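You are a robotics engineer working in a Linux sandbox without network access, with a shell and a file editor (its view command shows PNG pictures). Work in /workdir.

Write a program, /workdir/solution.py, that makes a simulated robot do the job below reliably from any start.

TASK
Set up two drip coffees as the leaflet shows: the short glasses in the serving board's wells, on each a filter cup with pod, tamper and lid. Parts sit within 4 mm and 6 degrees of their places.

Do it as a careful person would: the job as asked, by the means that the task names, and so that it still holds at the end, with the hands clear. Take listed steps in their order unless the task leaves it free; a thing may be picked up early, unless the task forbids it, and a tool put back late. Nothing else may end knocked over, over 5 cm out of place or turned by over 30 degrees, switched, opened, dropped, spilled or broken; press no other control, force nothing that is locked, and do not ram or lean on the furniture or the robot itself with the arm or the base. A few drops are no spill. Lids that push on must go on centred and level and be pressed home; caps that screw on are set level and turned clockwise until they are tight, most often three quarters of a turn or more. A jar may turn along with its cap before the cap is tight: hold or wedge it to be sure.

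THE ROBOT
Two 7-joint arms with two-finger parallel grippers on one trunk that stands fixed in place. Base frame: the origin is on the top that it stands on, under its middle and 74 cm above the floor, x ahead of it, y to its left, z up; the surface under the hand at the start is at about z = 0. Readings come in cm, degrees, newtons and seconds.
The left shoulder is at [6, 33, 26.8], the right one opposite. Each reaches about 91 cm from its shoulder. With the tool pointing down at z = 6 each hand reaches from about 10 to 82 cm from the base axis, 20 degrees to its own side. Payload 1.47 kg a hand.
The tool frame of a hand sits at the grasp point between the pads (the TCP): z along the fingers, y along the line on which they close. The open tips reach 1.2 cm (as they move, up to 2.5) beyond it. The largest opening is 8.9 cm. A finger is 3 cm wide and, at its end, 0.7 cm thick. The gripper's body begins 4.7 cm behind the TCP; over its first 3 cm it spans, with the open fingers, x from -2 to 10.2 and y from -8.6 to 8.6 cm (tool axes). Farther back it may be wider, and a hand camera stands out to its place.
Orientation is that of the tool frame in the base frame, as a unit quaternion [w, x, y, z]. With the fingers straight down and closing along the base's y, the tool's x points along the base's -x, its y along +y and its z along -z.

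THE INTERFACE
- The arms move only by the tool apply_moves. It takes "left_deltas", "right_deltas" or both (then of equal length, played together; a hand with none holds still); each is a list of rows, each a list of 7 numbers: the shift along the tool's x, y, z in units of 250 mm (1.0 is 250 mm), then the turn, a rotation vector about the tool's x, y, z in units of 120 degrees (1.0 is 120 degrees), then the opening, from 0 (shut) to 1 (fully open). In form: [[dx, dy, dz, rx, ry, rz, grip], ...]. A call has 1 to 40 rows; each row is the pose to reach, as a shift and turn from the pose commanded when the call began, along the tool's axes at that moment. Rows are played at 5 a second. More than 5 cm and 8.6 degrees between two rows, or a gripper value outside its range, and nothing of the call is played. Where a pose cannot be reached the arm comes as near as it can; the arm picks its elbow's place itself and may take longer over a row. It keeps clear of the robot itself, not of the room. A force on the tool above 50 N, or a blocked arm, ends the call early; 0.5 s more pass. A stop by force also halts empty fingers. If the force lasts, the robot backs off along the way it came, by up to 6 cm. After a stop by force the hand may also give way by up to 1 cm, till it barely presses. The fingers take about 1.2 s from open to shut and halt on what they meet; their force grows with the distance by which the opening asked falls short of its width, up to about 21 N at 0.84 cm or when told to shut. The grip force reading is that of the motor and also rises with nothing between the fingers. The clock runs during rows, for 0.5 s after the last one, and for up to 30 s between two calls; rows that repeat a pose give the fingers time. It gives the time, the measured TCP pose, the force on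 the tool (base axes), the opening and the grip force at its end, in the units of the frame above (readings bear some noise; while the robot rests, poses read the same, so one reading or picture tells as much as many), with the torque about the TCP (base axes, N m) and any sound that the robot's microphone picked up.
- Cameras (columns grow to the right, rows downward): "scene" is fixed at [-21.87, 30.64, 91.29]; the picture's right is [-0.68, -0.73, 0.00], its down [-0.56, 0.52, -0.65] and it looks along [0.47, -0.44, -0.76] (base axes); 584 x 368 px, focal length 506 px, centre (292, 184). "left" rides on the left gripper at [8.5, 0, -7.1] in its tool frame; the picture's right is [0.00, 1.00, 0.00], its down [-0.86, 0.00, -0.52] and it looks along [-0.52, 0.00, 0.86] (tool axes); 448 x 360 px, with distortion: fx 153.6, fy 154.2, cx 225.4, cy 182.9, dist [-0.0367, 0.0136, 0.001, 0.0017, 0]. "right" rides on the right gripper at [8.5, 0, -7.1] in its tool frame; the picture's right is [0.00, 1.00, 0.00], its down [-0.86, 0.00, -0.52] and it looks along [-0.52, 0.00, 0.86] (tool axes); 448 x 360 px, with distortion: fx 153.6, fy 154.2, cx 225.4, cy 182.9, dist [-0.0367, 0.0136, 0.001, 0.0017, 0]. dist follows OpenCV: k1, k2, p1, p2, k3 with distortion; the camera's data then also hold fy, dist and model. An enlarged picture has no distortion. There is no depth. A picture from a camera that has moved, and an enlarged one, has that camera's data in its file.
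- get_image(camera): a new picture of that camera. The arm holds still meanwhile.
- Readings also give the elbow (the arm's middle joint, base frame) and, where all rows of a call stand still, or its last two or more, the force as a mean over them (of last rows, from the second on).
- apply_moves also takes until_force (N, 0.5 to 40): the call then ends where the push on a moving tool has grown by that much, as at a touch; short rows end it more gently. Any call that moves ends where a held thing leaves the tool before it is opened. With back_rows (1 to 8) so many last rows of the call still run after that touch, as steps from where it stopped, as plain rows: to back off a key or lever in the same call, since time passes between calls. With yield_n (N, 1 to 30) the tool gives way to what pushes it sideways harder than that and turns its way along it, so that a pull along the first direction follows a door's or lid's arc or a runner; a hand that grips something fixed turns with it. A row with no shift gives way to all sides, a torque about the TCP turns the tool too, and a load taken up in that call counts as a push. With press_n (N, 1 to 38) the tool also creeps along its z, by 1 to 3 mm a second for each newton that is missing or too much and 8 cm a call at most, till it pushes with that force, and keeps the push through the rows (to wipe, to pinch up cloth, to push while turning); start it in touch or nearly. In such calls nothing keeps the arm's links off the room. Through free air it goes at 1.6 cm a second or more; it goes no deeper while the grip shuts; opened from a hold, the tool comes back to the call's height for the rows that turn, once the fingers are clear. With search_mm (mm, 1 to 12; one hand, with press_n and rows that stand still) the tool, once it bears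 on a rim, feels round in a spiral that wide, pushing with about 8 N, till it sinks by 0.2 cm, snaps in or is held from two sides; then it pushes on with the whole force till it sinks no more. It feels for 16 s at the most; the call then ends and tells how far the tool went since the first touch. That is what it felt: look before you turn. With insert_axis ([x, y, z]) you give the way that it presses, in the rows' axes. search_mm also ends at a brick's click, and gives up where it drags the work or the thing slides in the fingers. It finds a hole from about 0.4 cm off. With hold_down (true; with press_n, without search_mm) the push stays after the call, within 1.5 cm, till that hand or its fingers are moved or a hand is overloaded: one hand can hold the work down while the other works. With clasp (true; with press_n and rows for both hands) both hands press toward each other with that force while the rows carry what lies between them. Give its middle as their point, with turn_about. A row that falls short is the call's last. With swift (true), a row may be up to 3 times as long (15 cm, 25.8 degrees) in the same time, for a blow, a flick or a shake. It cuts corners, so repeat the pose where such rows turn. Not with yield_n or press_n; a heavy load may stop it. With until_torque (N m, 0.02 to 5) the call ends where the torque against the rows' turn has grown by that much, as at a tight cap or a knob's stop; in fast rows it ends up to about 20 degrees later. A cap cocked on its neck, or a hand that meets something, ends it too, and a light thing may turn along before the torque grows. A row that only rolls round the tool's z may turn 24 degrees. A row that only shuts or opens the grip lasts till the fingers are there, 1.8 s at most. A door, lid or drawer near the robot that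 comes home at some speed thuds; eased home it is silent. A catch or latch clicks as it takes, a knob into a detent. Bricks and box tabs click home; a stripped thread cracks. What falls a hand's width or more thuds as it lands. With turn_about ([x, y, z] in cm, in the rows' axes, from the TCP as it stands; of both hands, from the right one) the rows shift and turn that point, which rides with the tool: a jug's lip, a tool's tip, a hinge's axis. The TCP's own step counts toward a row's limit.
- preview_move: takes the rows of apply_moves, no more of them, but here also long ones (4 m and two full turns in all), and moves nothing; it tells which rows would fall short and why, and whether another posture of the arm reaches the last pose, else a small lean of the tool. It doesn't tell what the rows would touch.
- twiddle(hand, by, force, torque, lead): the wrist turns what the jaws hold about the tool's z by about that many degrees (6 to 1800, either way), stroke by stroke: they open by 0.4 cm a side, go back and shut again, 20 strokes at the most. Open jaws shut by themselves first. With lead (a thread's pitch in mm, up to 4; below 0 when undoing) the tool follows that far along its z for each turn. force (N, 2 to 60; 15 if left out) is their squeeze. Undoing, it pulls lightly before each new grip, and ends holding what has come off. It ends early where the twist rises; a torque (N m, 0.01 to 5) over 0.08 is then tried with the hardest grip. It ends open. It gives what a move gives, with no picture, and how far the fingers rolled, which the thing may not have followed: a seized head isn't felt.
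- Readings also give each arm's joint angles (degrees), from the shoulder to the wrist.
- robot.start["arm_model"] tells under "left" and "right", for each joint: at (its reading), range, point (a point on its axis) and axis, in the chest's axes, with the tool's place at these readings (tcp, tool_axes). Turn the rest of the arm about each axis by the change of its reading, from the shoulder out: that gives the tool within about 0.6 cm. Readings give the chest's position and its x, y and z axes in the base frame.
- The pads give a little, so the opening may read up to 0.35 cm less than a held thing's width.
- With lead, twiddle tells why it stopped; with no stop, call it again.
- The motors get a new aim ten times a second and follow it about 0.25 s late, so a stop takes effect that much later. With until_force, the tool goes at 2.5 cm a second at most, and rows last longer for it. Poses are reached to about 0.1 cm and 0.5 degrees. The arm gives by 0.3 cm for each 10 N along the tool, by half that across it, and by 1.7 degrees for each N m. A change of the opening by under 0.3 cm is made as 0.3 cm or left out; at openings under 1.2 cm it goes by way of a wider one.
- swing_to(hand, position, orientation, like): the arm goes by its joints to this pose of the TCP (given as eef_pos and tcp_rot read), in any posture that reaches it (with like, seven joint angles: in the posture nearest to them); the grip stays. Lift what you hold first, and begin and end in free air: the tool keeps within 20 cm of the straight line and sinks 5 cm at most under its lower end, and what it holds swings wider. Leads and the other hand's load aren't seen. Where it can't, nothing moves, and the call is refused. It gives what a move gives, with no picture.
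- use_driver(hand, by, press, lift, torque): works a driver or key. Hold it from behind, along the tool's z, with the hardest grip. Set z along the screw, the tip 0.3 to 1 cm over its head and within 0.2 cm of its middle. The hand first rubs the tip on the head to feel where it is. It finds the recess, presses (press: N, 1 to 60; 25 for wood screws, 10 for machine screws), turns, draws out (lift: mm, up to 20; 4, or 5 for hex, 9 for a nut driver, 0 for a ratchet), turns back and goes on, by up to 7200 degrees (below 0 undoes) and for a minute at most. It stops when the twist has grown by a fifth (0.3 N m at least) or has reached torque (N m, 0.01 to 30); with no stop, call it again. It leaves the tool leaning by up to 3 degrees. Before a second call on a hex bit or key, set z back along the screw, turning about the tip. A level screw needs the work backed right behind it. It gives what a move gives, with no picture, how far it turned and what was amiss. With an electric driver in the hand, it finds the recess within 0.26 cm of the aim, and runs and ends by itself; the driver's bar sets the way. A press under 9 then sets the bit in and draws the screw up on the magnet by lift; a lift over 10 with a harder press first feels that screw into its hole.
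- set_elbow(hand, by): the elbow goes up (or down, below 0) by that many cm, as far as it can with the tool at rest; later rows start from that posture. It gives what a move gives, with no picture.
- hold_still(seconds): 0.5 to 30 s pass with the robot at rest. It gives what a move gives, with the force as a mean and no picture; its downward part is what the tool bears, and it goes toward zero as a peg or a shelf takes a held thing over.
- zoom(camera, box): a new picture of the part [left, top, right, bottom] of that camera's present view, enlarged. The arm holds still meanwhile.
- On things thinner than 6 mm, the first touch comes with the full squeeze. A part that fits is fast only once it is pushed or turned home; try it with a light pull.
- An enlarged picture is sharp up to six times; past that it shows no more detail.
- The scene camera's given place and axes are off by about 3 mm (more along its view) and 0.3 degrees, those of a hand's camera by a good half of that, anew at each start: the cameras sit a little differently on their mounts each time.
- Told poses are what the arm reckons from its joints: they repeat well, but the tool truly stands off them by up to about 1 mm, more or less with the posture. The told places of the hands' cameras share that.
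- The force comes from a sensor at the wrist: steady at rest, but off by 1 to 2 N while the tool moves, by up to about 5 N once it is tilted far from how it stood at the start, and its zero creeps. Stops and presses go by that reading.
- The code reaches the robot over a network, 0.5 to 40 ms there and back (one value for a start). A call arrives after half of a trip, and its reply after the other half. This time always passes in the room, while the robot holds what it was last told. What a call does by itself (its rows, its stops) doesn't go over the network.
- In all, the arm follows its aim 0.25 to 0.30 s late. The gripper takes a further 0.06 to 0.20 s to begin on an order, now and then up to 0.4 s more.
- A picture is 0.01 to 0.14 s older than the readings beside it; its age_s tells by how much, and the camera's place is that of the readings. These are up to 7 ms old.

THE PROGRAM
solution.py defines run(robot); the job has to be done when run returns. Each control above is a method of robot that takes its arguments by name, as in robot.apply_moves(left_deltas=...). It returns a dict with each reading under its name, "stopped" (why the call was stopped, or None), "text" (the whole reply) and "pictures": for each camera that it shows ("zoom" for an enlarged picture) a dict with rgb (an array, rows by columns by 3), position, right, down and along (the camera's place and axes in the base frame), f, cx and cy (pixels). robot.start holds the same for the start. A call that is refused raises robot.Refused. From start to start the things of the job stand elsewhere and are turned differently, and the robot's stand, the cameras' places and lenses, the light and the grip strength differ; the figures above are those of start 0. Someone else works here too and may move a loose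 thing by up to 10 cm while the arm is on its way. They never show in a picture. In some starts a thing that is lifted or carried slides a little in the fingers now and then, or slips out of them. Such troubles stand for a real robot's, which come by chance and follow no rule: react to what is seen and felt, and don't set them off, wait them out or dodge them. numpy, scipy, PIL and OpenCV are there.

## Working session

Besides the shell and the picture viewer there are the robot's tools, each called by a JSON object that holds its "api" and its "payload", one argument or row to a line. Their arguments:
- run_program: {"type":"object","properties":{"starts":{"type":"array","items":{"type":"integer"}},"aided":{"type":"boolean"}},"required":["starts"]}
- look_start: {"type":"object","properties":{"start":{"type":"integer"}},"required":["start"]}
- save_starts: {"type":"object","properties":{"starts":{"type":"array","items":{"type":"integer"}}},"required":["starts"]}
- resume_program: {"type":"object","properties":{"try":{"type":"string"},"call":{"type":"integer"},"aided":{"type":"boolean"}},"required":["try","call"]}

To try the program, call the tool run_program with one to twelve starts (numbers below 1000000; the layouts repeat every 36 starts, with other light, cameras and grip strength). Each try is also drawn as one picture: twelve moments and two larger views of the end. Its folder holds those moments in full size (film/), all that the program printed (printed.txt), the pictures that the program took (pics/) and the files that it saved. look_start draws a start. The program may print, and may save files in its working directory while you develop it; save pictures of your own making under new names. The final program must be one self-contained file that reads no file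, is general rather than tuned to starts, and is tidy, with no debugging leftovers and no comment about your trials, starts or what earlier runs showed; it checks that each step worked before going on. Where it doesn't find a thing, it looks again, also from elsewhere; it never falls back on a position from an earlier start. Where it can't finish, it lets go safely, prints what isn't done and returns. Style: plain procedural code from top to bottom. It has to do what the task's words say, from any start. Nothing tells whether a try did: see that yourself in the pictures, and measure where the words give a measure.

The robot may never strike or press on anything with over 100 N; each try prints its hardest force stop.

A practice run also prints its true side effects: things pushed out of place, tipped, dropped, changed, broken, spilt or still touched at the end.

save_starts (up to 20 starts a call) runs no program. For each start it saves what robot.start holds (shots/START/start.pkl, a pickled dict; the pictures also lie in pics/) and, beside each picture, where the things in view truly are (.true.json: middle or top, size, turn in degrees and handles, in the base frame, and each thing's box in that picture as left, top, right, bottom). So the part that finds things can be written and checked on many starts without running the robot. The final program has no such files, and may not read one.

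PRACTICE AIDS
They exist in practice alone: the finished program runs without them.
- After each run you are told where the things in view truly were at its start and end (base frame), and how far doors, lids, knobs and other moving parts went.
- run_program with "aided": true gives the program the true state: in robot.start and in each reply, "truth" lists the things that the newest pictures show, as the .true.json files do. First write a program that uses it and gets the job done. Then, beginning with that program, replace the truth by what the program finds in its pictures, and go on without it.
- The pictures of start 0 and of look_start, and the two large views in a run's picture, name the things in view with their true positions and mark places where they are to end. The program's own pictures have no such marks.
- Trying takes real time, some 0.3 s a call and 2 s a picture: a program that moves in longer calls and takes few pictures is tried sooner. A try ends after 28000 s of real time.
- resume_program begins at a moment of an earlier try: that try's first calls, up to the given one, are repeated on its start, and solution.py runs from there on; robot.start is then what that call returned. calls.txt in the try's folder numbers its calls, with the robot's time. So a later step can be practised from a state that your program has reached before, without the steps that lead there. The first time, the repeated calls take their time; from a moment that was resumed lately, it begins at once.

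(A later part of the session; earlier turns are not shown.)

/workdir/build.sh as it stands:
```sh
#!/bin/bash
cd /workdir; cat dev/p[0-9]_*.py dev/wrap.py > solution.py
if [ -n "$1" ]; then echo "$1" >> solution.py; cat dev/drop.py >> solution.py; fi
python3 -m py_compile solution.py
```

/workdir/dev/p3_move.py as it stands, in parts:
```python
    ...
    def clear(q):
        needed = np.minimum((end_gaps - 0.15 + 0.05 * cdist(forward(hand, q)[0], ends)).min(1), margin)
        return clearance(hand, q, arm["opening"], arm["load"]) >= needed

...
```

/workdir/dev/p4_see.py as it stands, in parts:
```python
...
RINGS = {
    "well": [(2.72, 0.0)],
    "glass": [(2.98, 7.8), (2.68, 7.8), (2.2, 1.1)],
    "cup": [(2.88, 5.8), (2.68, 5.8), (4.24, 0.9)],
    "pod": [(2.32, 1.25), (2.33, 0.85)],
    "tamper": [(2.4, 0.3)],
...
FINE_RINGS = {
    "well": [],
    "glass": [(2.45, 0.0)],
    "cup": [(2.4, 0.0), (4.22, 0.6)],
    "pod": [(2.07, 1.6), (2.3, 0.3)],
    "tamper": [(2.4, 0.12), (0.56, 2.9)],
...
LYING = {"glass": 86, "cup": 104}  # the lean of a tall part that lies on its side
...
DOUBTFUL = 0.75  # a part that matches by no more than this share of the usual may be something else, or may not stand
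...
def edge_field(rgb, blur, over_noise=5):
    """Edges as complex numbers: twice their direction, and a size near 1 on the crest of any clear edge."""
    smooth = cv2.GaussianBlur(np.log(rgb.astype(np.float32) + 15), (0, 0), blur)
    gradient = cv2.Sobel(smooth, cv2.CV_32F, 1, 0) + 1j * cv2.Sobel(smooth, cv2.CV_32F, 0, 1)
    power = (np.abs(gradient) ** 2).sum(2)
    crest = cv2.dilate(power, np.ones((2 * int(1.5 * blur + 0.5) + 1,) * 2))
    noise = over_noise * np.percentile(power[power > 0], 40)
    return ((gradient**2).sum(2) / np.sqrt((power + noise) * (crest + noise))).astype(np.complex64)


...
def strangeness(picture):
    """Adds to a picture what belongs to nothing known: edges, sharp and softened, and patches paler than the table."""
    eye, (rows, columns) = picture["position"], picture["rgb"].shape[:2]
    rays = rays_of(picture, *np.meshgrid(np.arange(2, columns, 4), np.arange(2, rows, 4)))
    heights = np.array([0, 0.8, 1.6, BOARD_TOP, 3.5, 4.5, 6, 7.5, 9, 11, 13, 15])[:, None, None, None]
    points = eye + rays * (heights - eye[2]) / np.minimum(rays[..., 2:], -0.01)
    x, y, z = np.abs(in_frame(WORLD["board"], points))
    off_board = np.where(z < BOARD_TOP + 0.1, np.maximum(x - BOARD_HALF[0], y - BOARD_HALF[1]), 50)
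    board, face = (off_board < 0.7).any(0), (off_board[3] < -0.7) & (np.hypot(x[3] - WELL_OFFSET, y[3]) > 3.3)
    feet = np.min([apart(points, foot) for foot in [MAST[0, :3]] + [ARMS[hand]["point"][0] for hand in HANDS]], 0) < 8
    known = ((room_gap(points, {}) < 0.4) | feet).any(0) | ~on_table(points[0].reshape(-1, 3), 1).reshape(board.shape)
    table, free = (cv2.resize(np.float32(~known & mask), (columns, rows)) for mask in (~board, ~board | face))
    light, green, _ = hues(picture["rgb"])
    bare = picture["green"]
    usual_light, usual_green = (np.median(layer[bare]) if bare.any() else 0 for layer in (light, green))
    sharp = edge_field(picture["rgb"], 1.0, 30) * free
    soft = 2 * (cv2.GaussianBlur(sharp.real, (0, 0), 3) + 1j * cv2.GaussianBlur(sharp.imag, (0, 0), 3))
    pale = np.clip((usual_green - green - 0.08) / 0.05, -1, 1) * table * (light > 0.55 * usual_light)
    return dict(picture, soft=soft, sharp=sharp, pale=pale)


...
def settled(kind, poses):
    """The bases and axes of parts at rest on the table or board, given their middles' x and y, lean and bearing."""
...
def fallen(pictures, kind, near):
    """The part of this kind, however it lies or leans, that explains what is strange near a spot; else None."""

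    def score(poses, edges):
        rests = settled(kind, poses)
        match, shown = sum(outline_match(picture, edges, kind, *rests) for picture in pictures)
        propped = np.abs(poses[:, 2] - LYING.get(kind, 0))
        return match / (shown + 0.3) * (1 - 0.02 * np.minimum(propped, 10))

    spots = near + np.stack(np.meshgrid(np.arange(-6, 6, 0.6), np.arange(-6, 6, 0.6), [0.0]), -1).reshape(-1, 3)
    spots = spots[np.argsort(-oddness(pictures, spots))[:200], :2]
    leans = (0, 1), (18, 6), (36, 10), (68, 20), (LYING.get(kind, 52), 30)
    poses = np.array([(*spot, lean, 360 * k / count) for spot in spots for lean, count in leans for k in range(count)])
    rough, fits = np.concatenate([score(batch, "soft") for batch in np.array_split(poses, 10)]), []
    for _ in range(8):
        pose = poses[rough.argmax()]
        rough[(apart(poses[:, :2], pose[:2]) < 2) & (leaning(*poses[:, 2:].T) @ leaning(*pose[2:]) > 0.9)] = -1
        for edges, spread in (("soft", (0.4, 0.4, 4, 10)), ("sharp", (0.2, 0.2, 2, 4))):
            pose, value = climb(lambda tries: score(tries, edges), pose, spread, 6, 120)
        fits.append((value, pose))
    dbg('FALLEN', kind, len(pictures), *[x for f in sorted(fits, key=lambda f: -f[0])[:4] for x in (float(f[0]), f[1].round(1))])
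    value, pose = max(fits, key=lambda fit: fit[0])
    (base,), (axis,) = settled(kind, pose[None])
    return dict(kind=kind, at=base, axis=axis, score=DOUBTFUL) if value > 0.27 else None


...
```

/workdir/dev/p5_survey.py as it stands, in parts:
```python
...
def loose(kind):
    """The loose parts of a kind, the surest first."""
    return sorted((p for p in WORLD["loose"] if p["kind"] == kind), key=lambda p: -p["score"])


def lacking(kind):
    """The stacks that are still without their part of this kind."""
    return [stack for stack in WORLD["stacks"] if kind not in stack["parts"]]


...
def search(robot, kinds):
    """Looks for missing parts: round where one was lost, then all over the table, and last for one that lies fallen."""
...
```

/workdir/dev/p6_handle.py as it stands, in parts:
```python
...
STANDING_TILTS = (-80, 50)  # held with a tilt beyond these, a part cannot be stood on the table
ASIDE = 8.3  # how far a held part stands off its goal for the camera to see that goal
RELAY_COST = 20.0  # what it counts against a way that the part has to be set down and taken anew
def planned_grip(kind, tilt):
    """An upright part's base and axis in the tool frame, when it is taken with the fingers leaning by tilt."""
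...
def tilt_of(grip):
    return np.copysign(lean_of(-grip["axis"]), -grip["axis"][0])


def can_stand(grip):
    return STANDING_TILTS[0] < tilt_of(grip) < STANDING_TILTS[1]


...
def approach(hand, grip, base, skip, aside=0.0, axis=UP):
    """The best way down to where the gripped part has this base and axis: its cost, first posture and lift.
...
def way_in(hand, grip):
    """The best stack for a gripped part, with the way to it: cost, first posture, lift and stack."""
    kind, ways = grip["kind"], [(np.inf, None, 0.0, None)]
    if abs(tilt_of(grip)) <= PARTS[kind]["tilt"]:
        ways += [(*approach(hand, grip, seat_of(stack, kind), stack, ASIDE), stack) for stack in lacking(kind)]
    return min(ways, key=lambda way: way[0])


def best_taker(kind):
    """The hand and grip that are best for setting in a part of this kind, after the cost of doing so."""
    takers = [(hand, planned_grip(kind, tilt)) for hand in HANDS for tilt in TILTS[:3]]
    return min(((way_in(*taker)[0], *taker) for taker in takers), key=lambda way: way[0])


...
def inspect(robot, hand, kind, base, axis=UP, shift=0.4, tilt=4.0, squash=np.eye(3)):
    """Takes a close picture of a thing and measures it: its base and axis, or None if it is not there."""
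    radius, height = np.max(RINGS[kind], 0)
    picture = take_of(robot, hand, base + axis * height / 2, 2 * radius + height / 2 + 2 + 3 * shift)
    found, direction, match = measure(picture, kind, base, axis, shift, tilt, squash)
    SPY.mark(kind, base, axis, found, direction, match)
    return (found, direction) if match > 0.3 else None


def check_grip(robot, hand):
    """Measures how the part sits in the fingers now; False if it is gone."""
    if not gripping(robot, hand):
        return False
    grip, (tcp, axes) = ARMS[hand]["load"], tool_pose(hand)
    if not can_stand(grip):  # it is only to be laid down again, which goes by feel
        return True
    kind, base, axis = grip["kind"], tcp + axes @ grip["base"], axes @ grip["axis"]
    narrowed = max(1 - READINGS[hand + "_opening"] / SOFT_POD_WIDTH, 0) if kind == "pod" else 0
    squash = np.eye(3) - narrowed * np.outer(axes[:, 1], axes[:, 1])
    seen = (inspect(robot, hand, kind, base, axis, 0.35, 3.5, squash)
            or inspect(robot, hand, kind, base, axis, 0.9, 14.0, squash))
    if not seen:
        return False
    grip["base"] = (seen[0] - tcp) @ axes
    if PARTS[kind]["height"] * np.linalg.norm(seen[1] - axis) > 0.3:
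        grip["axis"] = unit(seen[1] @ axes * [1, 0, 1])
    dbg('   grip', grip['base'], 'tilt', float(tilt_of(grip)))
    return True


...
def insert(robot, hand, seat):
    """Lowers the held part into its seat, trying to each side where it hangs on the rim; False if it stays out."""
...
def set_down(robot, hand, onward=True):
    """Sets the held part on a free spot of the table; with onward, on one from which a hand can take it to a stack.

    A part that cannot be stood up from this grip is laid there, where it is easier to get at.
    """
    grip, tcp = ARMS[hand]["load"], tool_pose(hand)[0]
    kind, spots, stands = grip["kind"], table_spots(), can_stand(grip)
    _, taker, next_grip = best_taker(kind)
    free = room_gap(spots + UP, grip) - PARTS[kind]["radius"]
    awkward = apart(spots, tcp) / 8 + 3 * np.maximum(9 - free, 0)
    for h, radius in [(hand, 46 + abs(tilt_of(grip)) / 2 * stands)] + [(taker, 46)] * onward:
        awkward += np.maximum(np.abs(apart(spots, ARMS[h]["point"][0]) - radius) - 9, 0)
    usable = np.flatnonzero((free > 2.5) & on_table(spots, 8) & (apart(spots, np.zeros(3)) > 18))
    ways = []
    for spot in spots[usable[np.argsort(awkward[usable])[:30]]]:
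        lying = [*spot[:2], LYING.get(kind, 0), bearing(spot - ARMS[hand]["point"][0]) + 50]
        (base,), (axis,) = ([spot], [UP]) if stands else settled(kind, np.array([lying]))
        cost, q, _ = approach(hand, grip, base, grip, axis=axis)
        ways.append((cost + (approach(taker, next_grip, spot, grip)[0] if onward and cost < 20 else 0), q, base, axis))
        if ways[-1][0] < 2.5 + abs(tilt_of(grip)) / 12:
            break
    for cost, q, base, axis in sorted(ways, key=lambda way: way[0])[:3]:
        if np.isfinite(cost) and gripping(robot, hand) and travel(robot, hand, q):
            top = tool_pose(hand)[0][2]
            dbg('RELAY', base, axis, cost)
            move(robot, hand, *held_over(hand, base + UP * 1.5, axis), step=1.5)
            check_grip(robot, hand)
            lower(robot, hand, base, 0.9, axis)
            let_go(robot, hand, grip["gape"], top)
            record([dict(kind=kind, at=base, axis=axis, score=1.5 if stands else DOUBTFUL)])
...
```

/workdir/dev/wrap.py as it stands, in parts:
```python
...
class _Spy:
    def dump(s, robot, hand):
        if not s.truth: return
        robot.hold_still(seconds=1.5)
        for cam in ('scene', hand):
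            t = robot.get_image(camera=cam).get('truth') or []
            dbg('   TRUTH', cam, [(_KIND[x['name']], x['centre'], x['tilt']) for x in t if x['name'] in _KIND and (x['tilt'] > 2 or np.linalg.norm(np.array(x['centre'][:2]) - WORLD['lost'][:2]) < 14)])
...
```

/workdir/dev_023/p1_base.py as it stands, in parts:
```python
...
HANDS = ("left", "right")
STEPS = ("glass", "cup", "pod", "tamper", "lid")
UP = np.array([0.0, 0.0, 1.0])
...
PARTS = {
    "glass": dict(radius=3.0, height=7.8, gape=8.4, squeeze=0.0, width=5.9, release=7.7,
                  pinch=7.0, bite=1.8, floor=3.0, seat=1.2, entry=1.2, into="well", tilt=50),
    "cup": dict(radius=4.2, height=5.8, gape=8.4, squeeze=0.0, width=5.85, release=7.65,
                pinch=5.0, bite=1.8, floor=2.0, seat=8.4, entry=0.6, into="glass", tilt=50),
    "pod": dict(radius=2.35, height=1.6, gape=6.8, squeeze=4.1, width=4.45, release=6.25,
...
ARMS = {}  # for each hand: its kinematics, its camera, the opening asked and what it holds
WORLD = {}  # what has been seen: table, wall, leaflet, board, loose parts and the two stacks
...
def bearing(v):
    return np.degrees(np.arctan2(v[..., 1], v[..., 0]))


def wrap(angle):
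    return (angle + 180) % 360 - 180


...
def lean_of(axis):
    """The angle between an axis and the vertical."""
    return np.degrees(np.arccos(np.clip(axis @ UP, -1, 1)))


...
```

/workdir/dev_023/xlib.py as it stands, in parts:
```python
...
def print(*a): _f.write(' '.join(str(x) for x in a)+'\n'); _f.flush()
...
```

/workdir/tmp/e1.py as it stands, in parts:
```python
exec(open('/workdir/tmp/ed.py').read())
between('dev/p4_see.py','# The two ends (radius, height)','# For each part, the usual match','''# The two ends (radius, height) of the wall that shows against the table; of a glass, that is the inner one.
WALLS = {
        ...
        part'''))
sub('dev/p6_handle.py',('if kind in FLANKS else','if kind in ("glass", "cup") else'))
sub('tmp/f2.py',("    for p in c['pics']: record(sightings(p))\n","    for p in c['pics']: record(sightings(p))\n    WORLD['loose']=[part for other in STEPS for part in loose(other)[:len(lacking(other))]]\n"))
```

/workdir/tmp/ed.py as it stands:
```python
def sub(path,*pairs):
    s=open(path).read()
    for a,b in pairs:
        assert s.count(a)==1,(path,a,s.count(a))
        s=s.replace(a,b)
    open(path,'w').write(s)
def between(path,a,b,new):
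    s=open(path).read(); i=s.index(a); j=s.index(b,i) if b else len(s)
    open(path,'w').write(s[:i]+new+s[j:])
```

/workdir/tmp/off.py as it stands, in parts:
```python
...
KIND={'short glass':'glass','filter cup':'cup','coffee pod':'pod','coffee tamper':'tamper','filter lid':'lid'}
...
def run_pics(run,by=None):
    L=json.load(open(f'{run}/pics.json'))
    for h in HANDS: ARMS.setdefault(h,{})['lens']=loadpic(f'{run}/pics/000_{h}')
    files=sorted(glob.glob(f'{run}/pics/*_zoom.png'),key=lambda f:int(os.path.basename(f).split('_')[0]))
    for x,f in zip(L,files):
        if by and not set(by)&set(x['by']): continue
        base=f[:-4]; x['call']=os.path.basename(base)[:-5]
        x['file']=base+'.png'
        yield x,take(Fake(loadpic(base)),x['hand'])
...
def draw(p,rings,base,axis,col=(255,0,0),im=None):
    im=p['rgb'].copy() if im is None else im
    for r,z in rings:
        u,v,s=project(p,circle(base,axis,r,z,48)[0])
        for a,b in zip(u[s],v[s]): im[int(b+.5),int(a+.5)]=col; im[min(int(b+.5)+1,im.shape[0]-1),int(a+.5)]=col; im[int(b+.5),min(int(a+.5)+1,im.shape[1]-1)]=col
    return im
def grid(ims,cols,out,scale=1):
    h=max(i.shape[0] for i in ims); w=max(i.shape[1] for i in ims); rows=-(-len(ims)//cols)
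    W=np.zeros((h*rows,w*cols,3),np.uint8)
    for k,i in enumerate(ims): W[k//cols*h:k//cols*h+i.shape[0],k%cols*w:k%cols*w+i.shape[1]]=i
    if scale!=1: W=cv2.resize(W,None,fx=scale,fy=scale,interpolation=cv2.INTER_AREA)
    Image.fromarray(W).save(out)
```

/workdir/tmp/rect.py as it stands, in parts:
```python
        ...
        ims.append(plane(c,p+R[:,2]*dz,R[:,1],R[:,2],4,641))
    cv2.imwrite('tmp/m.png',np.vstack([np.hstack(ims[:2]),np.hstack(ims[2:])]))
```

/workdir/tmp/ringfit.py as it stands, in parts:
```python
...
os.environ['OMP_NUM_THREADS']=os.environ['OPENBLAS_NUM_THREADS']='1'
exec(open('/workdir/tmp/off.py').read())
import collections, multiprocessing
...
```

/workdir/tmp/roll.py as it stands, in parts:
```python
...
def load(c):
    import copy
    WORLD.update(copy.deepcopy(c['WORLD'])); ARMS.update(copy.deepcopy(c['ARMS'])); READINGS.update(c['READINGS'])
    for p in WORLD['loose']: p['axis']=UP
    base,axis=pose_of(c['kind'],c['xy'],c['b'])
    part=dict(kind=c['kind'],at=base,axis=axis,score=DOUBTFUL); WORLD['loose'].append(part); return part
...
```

```bash
cd /workdir && cat > tmp/g1.py <<'E'
exec(open('tmp/off.py').read())
ims=[]
for run in sorted(glob.glob('runs/024_*')):
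    L=json.load(open(run+'/pics.json'))
    want=[x['n'] for x in L if x.get('fit') and x['fit']['kind']=='glass' and x['fit']['match']<0.3 and x['fit']['match']>0.11]
    if not want: continue
    for x,p in run_pics(run,by=['inspect']):
        if x['n'] in want[:2]:
            f=x['fit']; im=draw(p,RINGS['glass']+FINE_RINGS['glass'],np.array(f['found']),np.array(f['direction']))
            im=cv2.resize(im,(400,320)); cv2.putText(im,f"{run[-2:]} {x['n']} {x['by'][3]} {f['match']:.2f}",(5,20),0,0.6,(255,255,0),2); ims.append(im)
print(len(ims)); grid(ims[:12],4,'tmp/m.png')
E
python3 tmp/g1.py
```

```text
10
```

View /workdir/tmp/m.png

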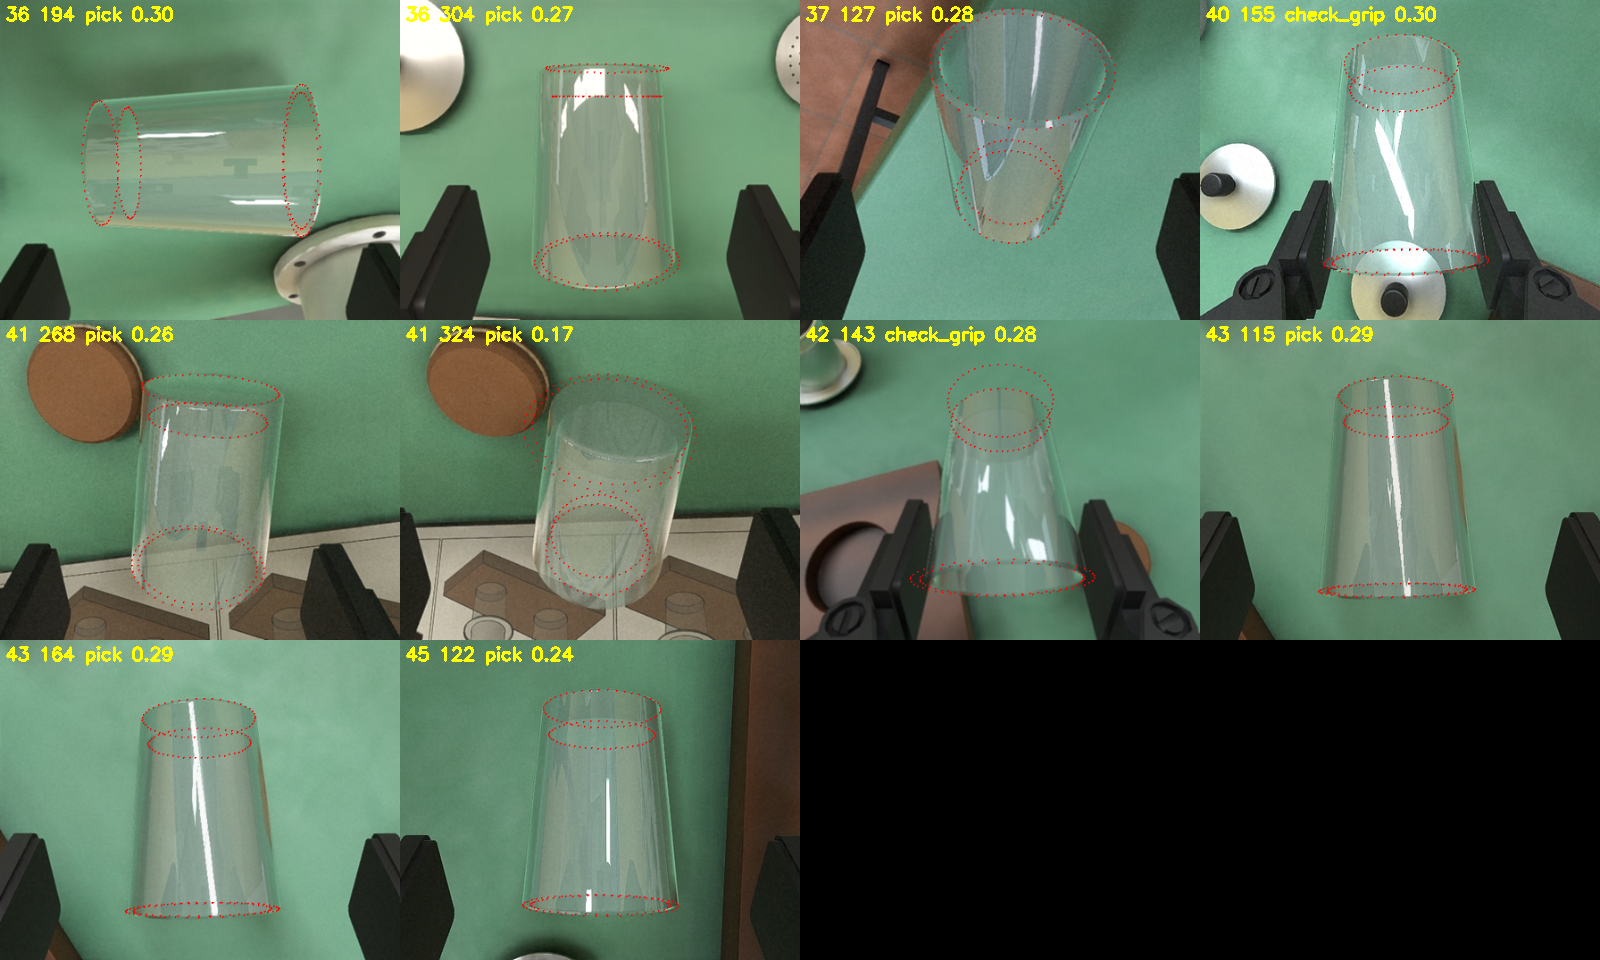

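```bash
cd /workdir && cat > tmp/g2.py <<'E'
# collects look_closer picture sets with world and truth
exec(open('tmp/off.py').read())
import itertools
sets=[]
for run in sorted(sum([glob.glob(a) for a in sys.argv[2:]],[])):
    keeps=sorted(glob.glob(run+'/keep*.pkl'))
    if not keeps: continue
    K=[pickle.load(open(k,'rb')) for k in keeps]
    import re
    log=[l for l in open(run+'/dev.log') if ' ODD ' in l or ' FALLEN ' in l]
    ev=[]
    for a,b in zip(log,log[1:]):
        if ' ODD ' in a and ' FALLEN ' in b:
            ev.append((np.array([float(v) for v in re.search(r'ODD \[(.*?)\]',a)[1].split()]),int(b.split('FALLEN')[1].split()[1])))
    P=list(run_pics(run,by=['look_closer'])); i=0; seen=set()
    for spot,n in ev:
        g=P[i:i+n]; i+=n
        k=[k for k in K if k['last']<g[0][0]['n']][-1]
        T={tuple(t['centre']):t for x,_ in g for t in x['truth'] or [] if KIND.get(t['name'])==k['kind'] and t['tilt']>5 and np.linalg.norm(np.array(t['centre'][:2])-spot[:2])<7}
        key=tuple(np.round(np.array(list(T)[0])/3)) if T else tuple(np.round(spot/5))
        if key in seen: continue
        seen.add(key)
        sets.append(dict(run=run,n=g[0][0]['n'],spot=spot,keep=k,files=[(x['file'],x['hand']) for x,_ in g],pics=[{a:b for a,b in p.items() if a in ('rgb','position','right','down','along','f','cx','cy','green')} for _,p in g],truth=list(T.values())))
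pickle.dump(sets,open(sys.argv[1],'wb')); print(len(sets),sum(bool(s['truth']) for s in sets))
E
python3 tmp/g2.py tmp/closer.pkl 'runs/024_*'; ls -la tmp/closer.pkl; df -h /workdir | tail -1
cat > tmp/g3.py <<'E'
exec(open('tmp/off.py').read())
from multiprocessing import Pool
sets=pickle.load(open(sys.argv[1],'rb'))
OUT=[]
def dbg(*a): OUT.append(a)
if len(sys.argv)>2: exec(open(sys.argv[2]).read())
def one(s):
    k=s['keep']; WORLD.update(k['WORLD'])
    for h in HANDS: ARMS.setdefault(h,{})['point']=k['feet'][h]
    for p in WORLD['loose']:
        if p['up']: p['axis']=UP
    kind=k['kind']
    WORLD["loose"] = [part for other in STEPS for part in loose(other)[:len(lacking(other))] if other != kind or part["score"] > DOUBTFUL]
    OUT.clear(); f=fallen([strangeness(p) for p in s['pics']],kind,s['spot'])
    a=[o for o in OUT if o[0]=='FALLEN'][-1][3:]
    v,pose=a[0],a[1]
    rev=max([a[i] for i in range(2,len(a),2) if abs(wrap(a[i+1][3]-pose[3]))>120],default=0)
    t=s['truth'][0] if s['truth'] else None
    return f"{s['run'][5:]} {s['n']:3d} {kind} v={v:.2f} rev={rev:.2f} "+(f"TRUE d={np.linalg.norm(pose[:2]-t['centre'][:2]):.1f} lean {pose[2]:.0f}/{t['tilt']} dyaw {wrap(pose[3]-t['yaw']-90):.0f}" if t else '')
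with Pool(2) as p:
    R=p.map(one,sets)
for r in R:
    if 'TRUE' in r: print(r)
print('false',sorted([float(r.split('v=')[1][:4]) for r in R if 'TRUE' not in r]))
E
time OMP_NUM_THREADS=1 python3 tmp/g3.py tmp/closer.pkl
```

```text
44 30
-rw-r--r-- 1 agent agent 84824887 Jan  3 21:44 tmp/closer.pkl
/dev/vda        252G  2.9G   79G   4% /
024_start36  70 glass v=0.22 rev=0.21 TRUE d=0.5 lean 86/86 dyaw -2
024_start36 136 glass v=0.50 rev=0.40 TRUE d=0.1 lean 84/86 dyaw -1
024_start36 191 glass v=0.50 rev=0.41 TRUE d=0.3 lean 86/86 dyaw -2
024_start36 301 glass v=0.48 rev=0.40 TRUE d=0.1 lean 89/86 dyaw -2
024_start36 581 glass v=0.46 rev=0.40 TRUE d=0.0 lean 88/86 dyaw -29
024_start37  73 glass v=0.53 rev=0.42 TRUE d=0.1 lean 86/86 dyaw -179
024_start37 124 glass v=0.28 rev=0.28 TRUE d=1.3 lean 86/86 dyaw -176
024_start37 212 glass v=0.56 rev=0.44 TRUE d=0.2 lean 86/86 dyaw 4
024_start39  75 glass v=0.38 rev=0.29 TRUE d=0.1 lean 86/87 dyaw 5
024_start39 121 glass v=0.54 rev=0.37 TRUE d=0.2 lean 86/86 dyaw -20
024_start39 216 glass v=0.45 rev=0.43 TRUE d=0.2 lean 86/86 dyaw 174
024_start40 106 glass v=0.47 rev=0.38 TRUE d=0.2 lean 80/86 dyaw -14
024_start40 151 glass v=0.49 rev=0.33 TRUE d=0.1 lean 86/86 dyaw 4
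024_start41  90 glass v=0.33 rev=0.32 TRUE d=0.3 lean 86/86 dyaw 178
024_start41 202 glass v=0.49 rev=0.40 TRUE d=0.3 lean 87/86 dyaw 5
024_start42  89 glass v=0.48 rev=0.33 TRUE d=0.1 lean 86/86 dyaw -169
024_start42 139 glass v=0.28 rev=0.00 TRUE d=0.5 lean 84/86 dyaw 179
024_start43  66 glass v=0.39 rev=0.00 TRUE d=0.2 lean 66/73 dyaw 13
024_start43 112 glass v=0.50 rev=0.42 TRUE d=0.3 lean 88/86 dyaw -180
024_start45  70 glass v=0.51 rev=0.38 TRUE d=0.0 lean 88/86 dyaw -175
024_start46  84 glass v=0.59 rev=0.45 TRUE d=0.2 lean 86/86 dyaw -6
024_start46 189 glass v=0.34 rev=0.30 TRUE d=0.1 lean 86/86 dyaw -175
024_start46 241 glass v=0.50 rev=0.43 TRUE d=0.2 lean 86/86 dyaw -179
024_start46 293 glass v=0.52 rev=0.40 TRUE d=0.2 lean 86/86 dyaw -180
024_start47  62 glass v=0.47 rev=0.37 TRUE d=0.2 lean 86/86 dyaw -1
024_start47 108 glass v=0.50 rev=0.40 TRUE d=0.3 lean 86/86 dyaw 165
024_start48  81 glass v=0.49 rev=0.42 TRUE d=0.2 lean 86/86 dyaw 2
024_start48 126 glass v=0.50 rev=0.38 TRUE d=0.1 lean 87/86 dyaw -180
024_start49  90 glass v=0.55 rev=0.40 TRUE d=0.2 lean 86/86 dyaw 4
024_start49 201 glass v=0.23 rev=0.22 TRUE d=0.2 lean 86/86 dyaw -3
false [0.03, 0.08, 0.09, 0.09, 0.09, 0.1, 0.1, 0.11, 0.12, 0.14, 0.15, 0.16, 0.2, 0.21]
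real	1m3.360s
user	1m54.944s
sys	0m1.233s
```

```bash
cd /workdir && sed -i "s/dyaw {wrap(pose\[3\]-t\['yaw'\]-90):.0f}/brg {pose[3]%360:.0f}/" tmp/g3.py && cat > tmp/va.py <<'E'
src=open('dev/p4_see.py').read()
src=src.replace("sharp = edge_field(picture[\"rgb\"], 1.0, 30) * free\n","sharp = edge_field(picture[\"rgb\"], 1.0, 30)\n    odd = sharp * free\n").replace("GaussianBlur(sharp.real","GaussianBlur(odd.real").replace("GaussianBlur(sharp.imag","GaussianBlur(odd.imag")
exec(src)
E
OMP_NUM_THREADS=1 python3 tmp/g3.py tmp/closer.pkl > tmp/a.txt;  OMP_NUM_THREADS=1 python3 tmp/g3.py tmp/closer.pkl tmp/va.py > tmp/b.txt; paste <(cut -c10- tmp/a.txt) <(cut -c22- tmp/b.txt) | sed 's/TRUE//g; s/glass//'; tail -1 tmp/b.txt
```

```text
36  70  v=0.22 rev=0.21  d=0.5 lean 86/86 brg 58	 v=0.23 rev=0.21  d=0.5 lean 88/86 brg 55
36 136  v=0.50 rev=0.40  d=0.1 lean 84/86 brg 266	 v=0.50 rev=0.40  d=0.1 lean 84/86 brg 266
36 191  v=0.50 rev=0.41  d=0.3 lean 86/86 brg 264	 v=0.50 rev=0.41  d=0.3 lean 86/86 brg 264
36 301  v=0.48 rev=0.40  d=0.1 lean 89/86 brg 12	 v=0.48 rev=0.40  d=0.1 lean 89/86 brg 12
36 581  v=0.46 rev=0.40  d=0.0 lean 88/86 brg 11	 v=0.47 rev=0.38  d=0.0 lean 88/86 brg 10
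37  73  v=0.53 rev=0.42  d=0.1 lean 86/86 brg 119	 v=0.53 rev=0.42  d=0.1 lean 86/86 brg 119
37 124  v=0.28 rev=0.28  d=1.3 lean 86/86 brg 182	 v=0.27 rev=0.26  d=0.4 lean 89/86 brg 351
37 212  v=0.56 rev=0.44  d=0.2 lean 86/86 brg 318	 v=0.56 rev=0.44  d=0.2 lean 86/86 brg 318
39  75  v=0.38 rev=0.29  d=0.1 lean 86/87 brg 149	 v=0.39 rev=0.32  d=0.0 lean 86/87 brg 148
39 121  v=0.54 rev=0.37  d=0.2 lean 86/86 brg 196	 v=0.54 rev=0.38  d=0.2 lean 86/86 brg 197
39 216  v=0.45 rev=0.43  d=0.2 lean 86/86 brg 325	 v=0.48 rev=0.43  d=0.2 lean 86/86 brg 325
40 106  v=0.47 rev=0.38  d=0.2 lean 80/86 brg 359	 v=0.47 rev=0.38  d=0.2 lean 80/86 brg 359
40 151  v=0.49 rev=0.33  d=0.1 lean 86/86 brg 335	 v=0.49 rev=0.34  d=0.1 lean 86/86 brg 335
41  90  v=0.33 rev=0.32  d=0.3 lean 86/86 brg 336	 v=0.36 rev=0.33  d=0.2 lean 86/86 brg 335
41 202  v=0.49 rev=0.40  d=0.3 lean 87/86 brg 248	 v=0.49 rev=0.40  d=0.3 lean 87/86 brg 248
42  89  v=0.48 rev=0.33  d=0.1 lean 86/86 brg 91	 v=0.48 rev=0.33  d=0.1 lean 86/86 brg 91
42 139  v=0.28 rev=0.00  d=0.5 lean 84/86 brg 356	 v=0.31 rev=0.00  d=0.3 lean 86/86 brg 356
43  66  v=0.39 rev=0.00  d=0.2 lean 66/73 brg 326	 v=0.40 rev=0.00  d=0.2 lean 67/73 brg 326
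43 112  v=0.50 rev=0.42  d=0.3 lean 88/86 brg 113	 v=0.50 rev=0.42  d=0.3 lean 88/86 brg 113
45  70  v=0.51 rev=0.38  d=0.0 lean 88/86 brg 296	 v=0.51 rev=0.37  d=0.0 lean 88/86 brg 297
46  84  v=0.59 rev=0.45  d=0.2 lean 86/86 brg 316	 v=0.59 rev=0.45  d=0.2 lean 86/86 brg 316
46 189  v=0.34 rev=0.30  d=0.1 lean 86/86 brg 347	 v=0.34 rev=0.31  d=0.1 lean 88/86 brg 347
46 241  v=0.50 rev=0.43  d=0.2 lean 86/86 brg 58	 v=0.50 rev=0.43  d=0.2 lean 86/86 brg 58
46 293  v=0.52 rev=0.40  d=0.2 lean 86/86 brg 58	 v=0.52 rev=0.40  d=0.2 lean 86/86 brg 58
47  62  v=0.47 rev=0.37  d=0.2 lean 86/86 brg 19	 v=0.47 rev=0.37  d=0.2 lean 86/86 brg 19
47 108  v=0.50 rev=0.40  d=0.3 lean 86/86 brg 183	 v=0.50 rev=0.40  d=0.3 lean 86/86 brg 183
48  81  v=0.49 rev=0.42  d=0.2 lean 86/86 brg 198	 v=0.49 rev=0.42  d=0.2 lean 86/86 brg 198
48 126  v=0.50 rev=0.38  d=0.1 lean 87/86 brg 312	 v=0.50 rev=0.38  d=0.1 lean 87/86 brg 312
49  90  v=0.55 rev=0.40  d=0.2 lean 86/86 brg 171	 v=0.56 rev=0.39  d=0.3 lean 86/86 brg 172
49 201  v=0.23 rev=0.22  d=0.2 lean 86/86 brg 186	 v=0.29 rev=0.23  d=0.1 lean 87/86 brg 186
03, 0.08, 0.09, 0.09, 0.09, 0.1, 0.1, 0.11, 0.12, 0.14, 0.15, 0.16, 0.2, 0.21]	09, 0.1, 0.1, 0.1, 0.15, 0.16, 0.16, 0.22, 0.22, 0.23, 0.26, 0.3]
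false [0.08, 0.08, 0.09, 0.1, 0.1, 0.1, 0.15, 0.16, 0.16, 0.22, 0.22, 0.23, 0.26, 0.3]
```

```bash
cd /workdir && cat > tmp/g4.py <<'E'
exec(open('tmp/off.py').read())
sets=pickle.load(open(sys.argv[1],'rb')); ims=[]
for s in sets:
    if f"{s['run'].split('start')[1]}/{s['n']}" not in sys.argv[2:]: continue
    k=s['keep']; WORLD.update(k['WORLD'])
    for h in HANDS: ARMS.setdefault(h,{})['point']=k['feet'][h]
    for p in WORLD['loose']:
        if p['up']: p['axis']=UP
    kind=k['kind']
    WORLD["loose"] = [part for other in STEPS for part in loose(other)[:len(lacking(other))] if other != kind or part["score"] > DOUBTFUL]
    for p in s['pics']:
        q=strangeness(p); im=p['rgb'].copy(); im[np.abs(q['sharp'])==0]//=2
        ims.append(cv2.resize(im,(300,240)))
grid(ims,6,'tmp/m.png')
E
python3 tmp/g4.py tmp/closer.pkl 36/70 37/124 41/90 42/139 49/201 46/189
```

```text
(no output)
```

View /workdir/tmp/m.png

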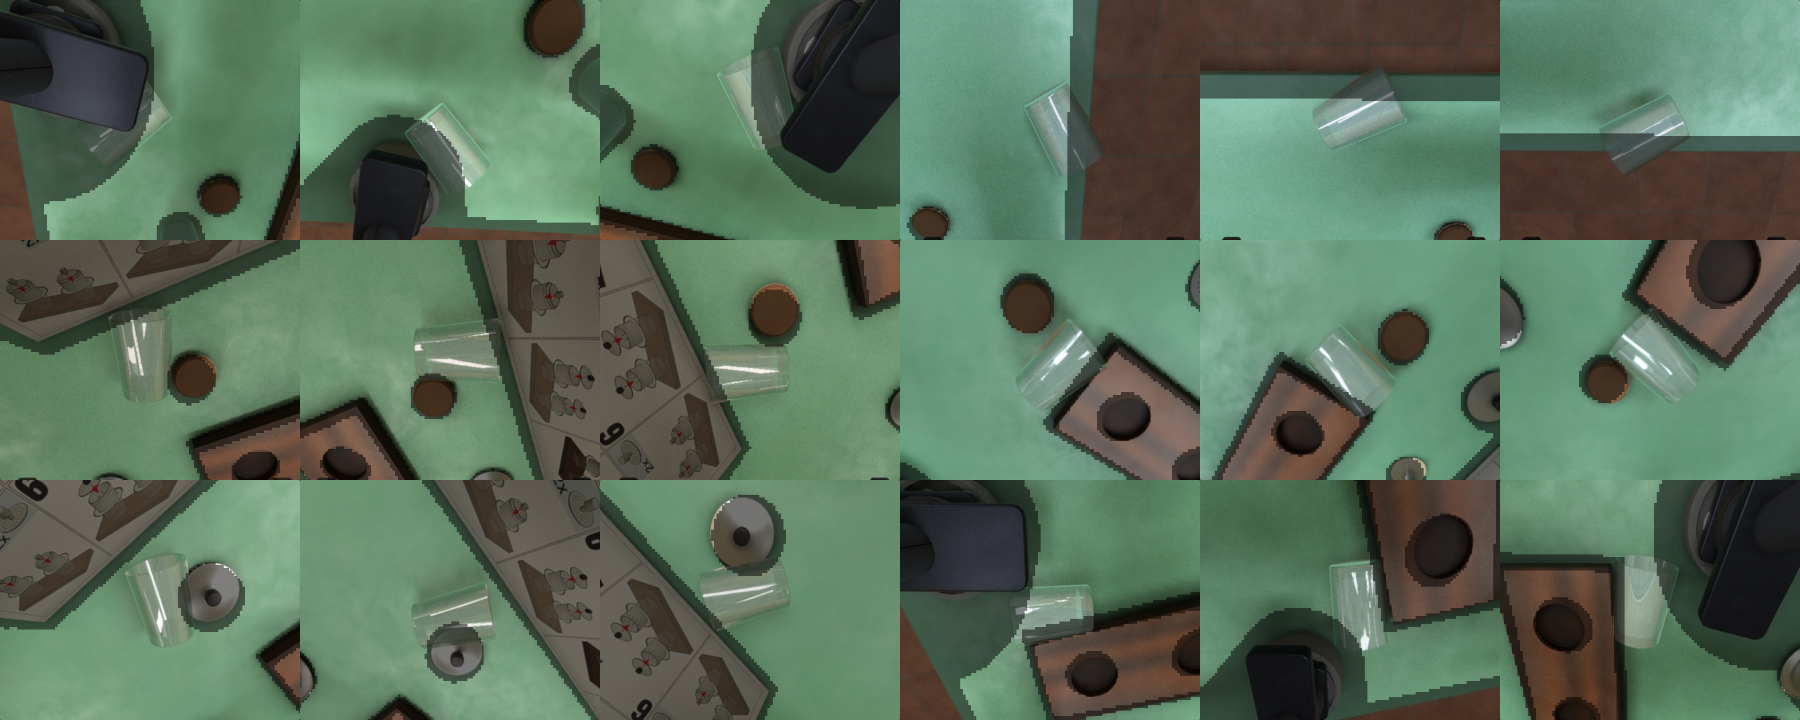

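```bash
cd /workdir && cat > tmp/e6.py <<'E'
import sys; sys.path.insert(0,'tmp')
from ed import *
sub('dev/p6_handle.py',
('''ASIDE = 8.3 ''','''SIGHTED_TILT = 30  # held with more tilt than this, a part and its goal show too badly for it to be set in
ASIDE = 8.3 '''),
('''    if abs(tilt_of(grip)) <= PARTS[kind]["tilt"]:''','''    if abs(tilt_of(grip)) <= PARTS[kind]["tilt"] and tilt_of(grip) < SIGHTED_TILT:'''),
('2 + 3 * shift)','2 + 3 * np.max(shift))'),
('''    return (found, direction) if match > 0.3 else None''','''    return (found, direction) if match > (0.3 if lean_of(axis) < 45 else 0.21) else None'''),
('''    if not can_stand(grip):  # it is only to be laid down again, which goes by feel''',
 '''    if not can_stand(grip) or tilt_of(grip) > SIGHTED_TILT:  # it is only to be put down again, which goes by feel'''),
('''    _, taker, next_grip = best_taker(kind)
    free''','''    taker, next_grip = best_taker(kind)[1:] if stands else (hand, planned_grip(kind, -75))
    free'''),
('''        lying = [*spot[:2], LYING.get(kind, 0), bearing(spot - ARMS[hand]["point"][0]) + 50]
        (base,), (axis,) = ([spot], [UP]) if stands else settled(kind, np.array([lying]))
        cost, q, _ = approach(hand, grip, base, grip, axis=axis)
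        ways.append((cost + (approach(taker, next_grip, spot, grip)[0] if onward and cost < 20 else 0), q, base, axis))
        if ways[-1][0] < 2.5 + abs(tilt_of(grip)) / 12:
            break
''','''        outward = bearing(spot - ARMS[hand]["point"][0])
        lying = np.array([(*spot[:2], LYING.get(kind, 0), outward + turn) for turn in (50, -50)])
        for base, axis in [(spot, UP)] if stands else zip(*settled(kind, lying)):
            cost, q, _ = approach(hand, grip, base, grip, axis=axis)
            if onward and np.isfinite(cost):
                cost += approach(taker, next_grip, base, grip, axis=axis)[0] - abs(tilt_of(next_grip)) / 12
            ways.append((cost, q, base, axis))
        if min(way[0] for way in ways) < 2.5 + abs(tilt_of(grip)) / 12:
            break
'''),
)
sub('dev/p4_see.py',('if value > 0.27 else None','if value > 0.25 else None'))
E
python3 tmp/e6.py && ./build.sh "UPTO='cup'; DROPS=['glass','cup']; DROP_SHIFT=6; DROP_TILT=dict(glass=(15,45),cup=(45,80),pod=(0,45),tamper=(0,45),lid=(0,45))" && rm -rf runs/023_*/pics && python3 tmp/final.py
```

```text
1420 lines
```

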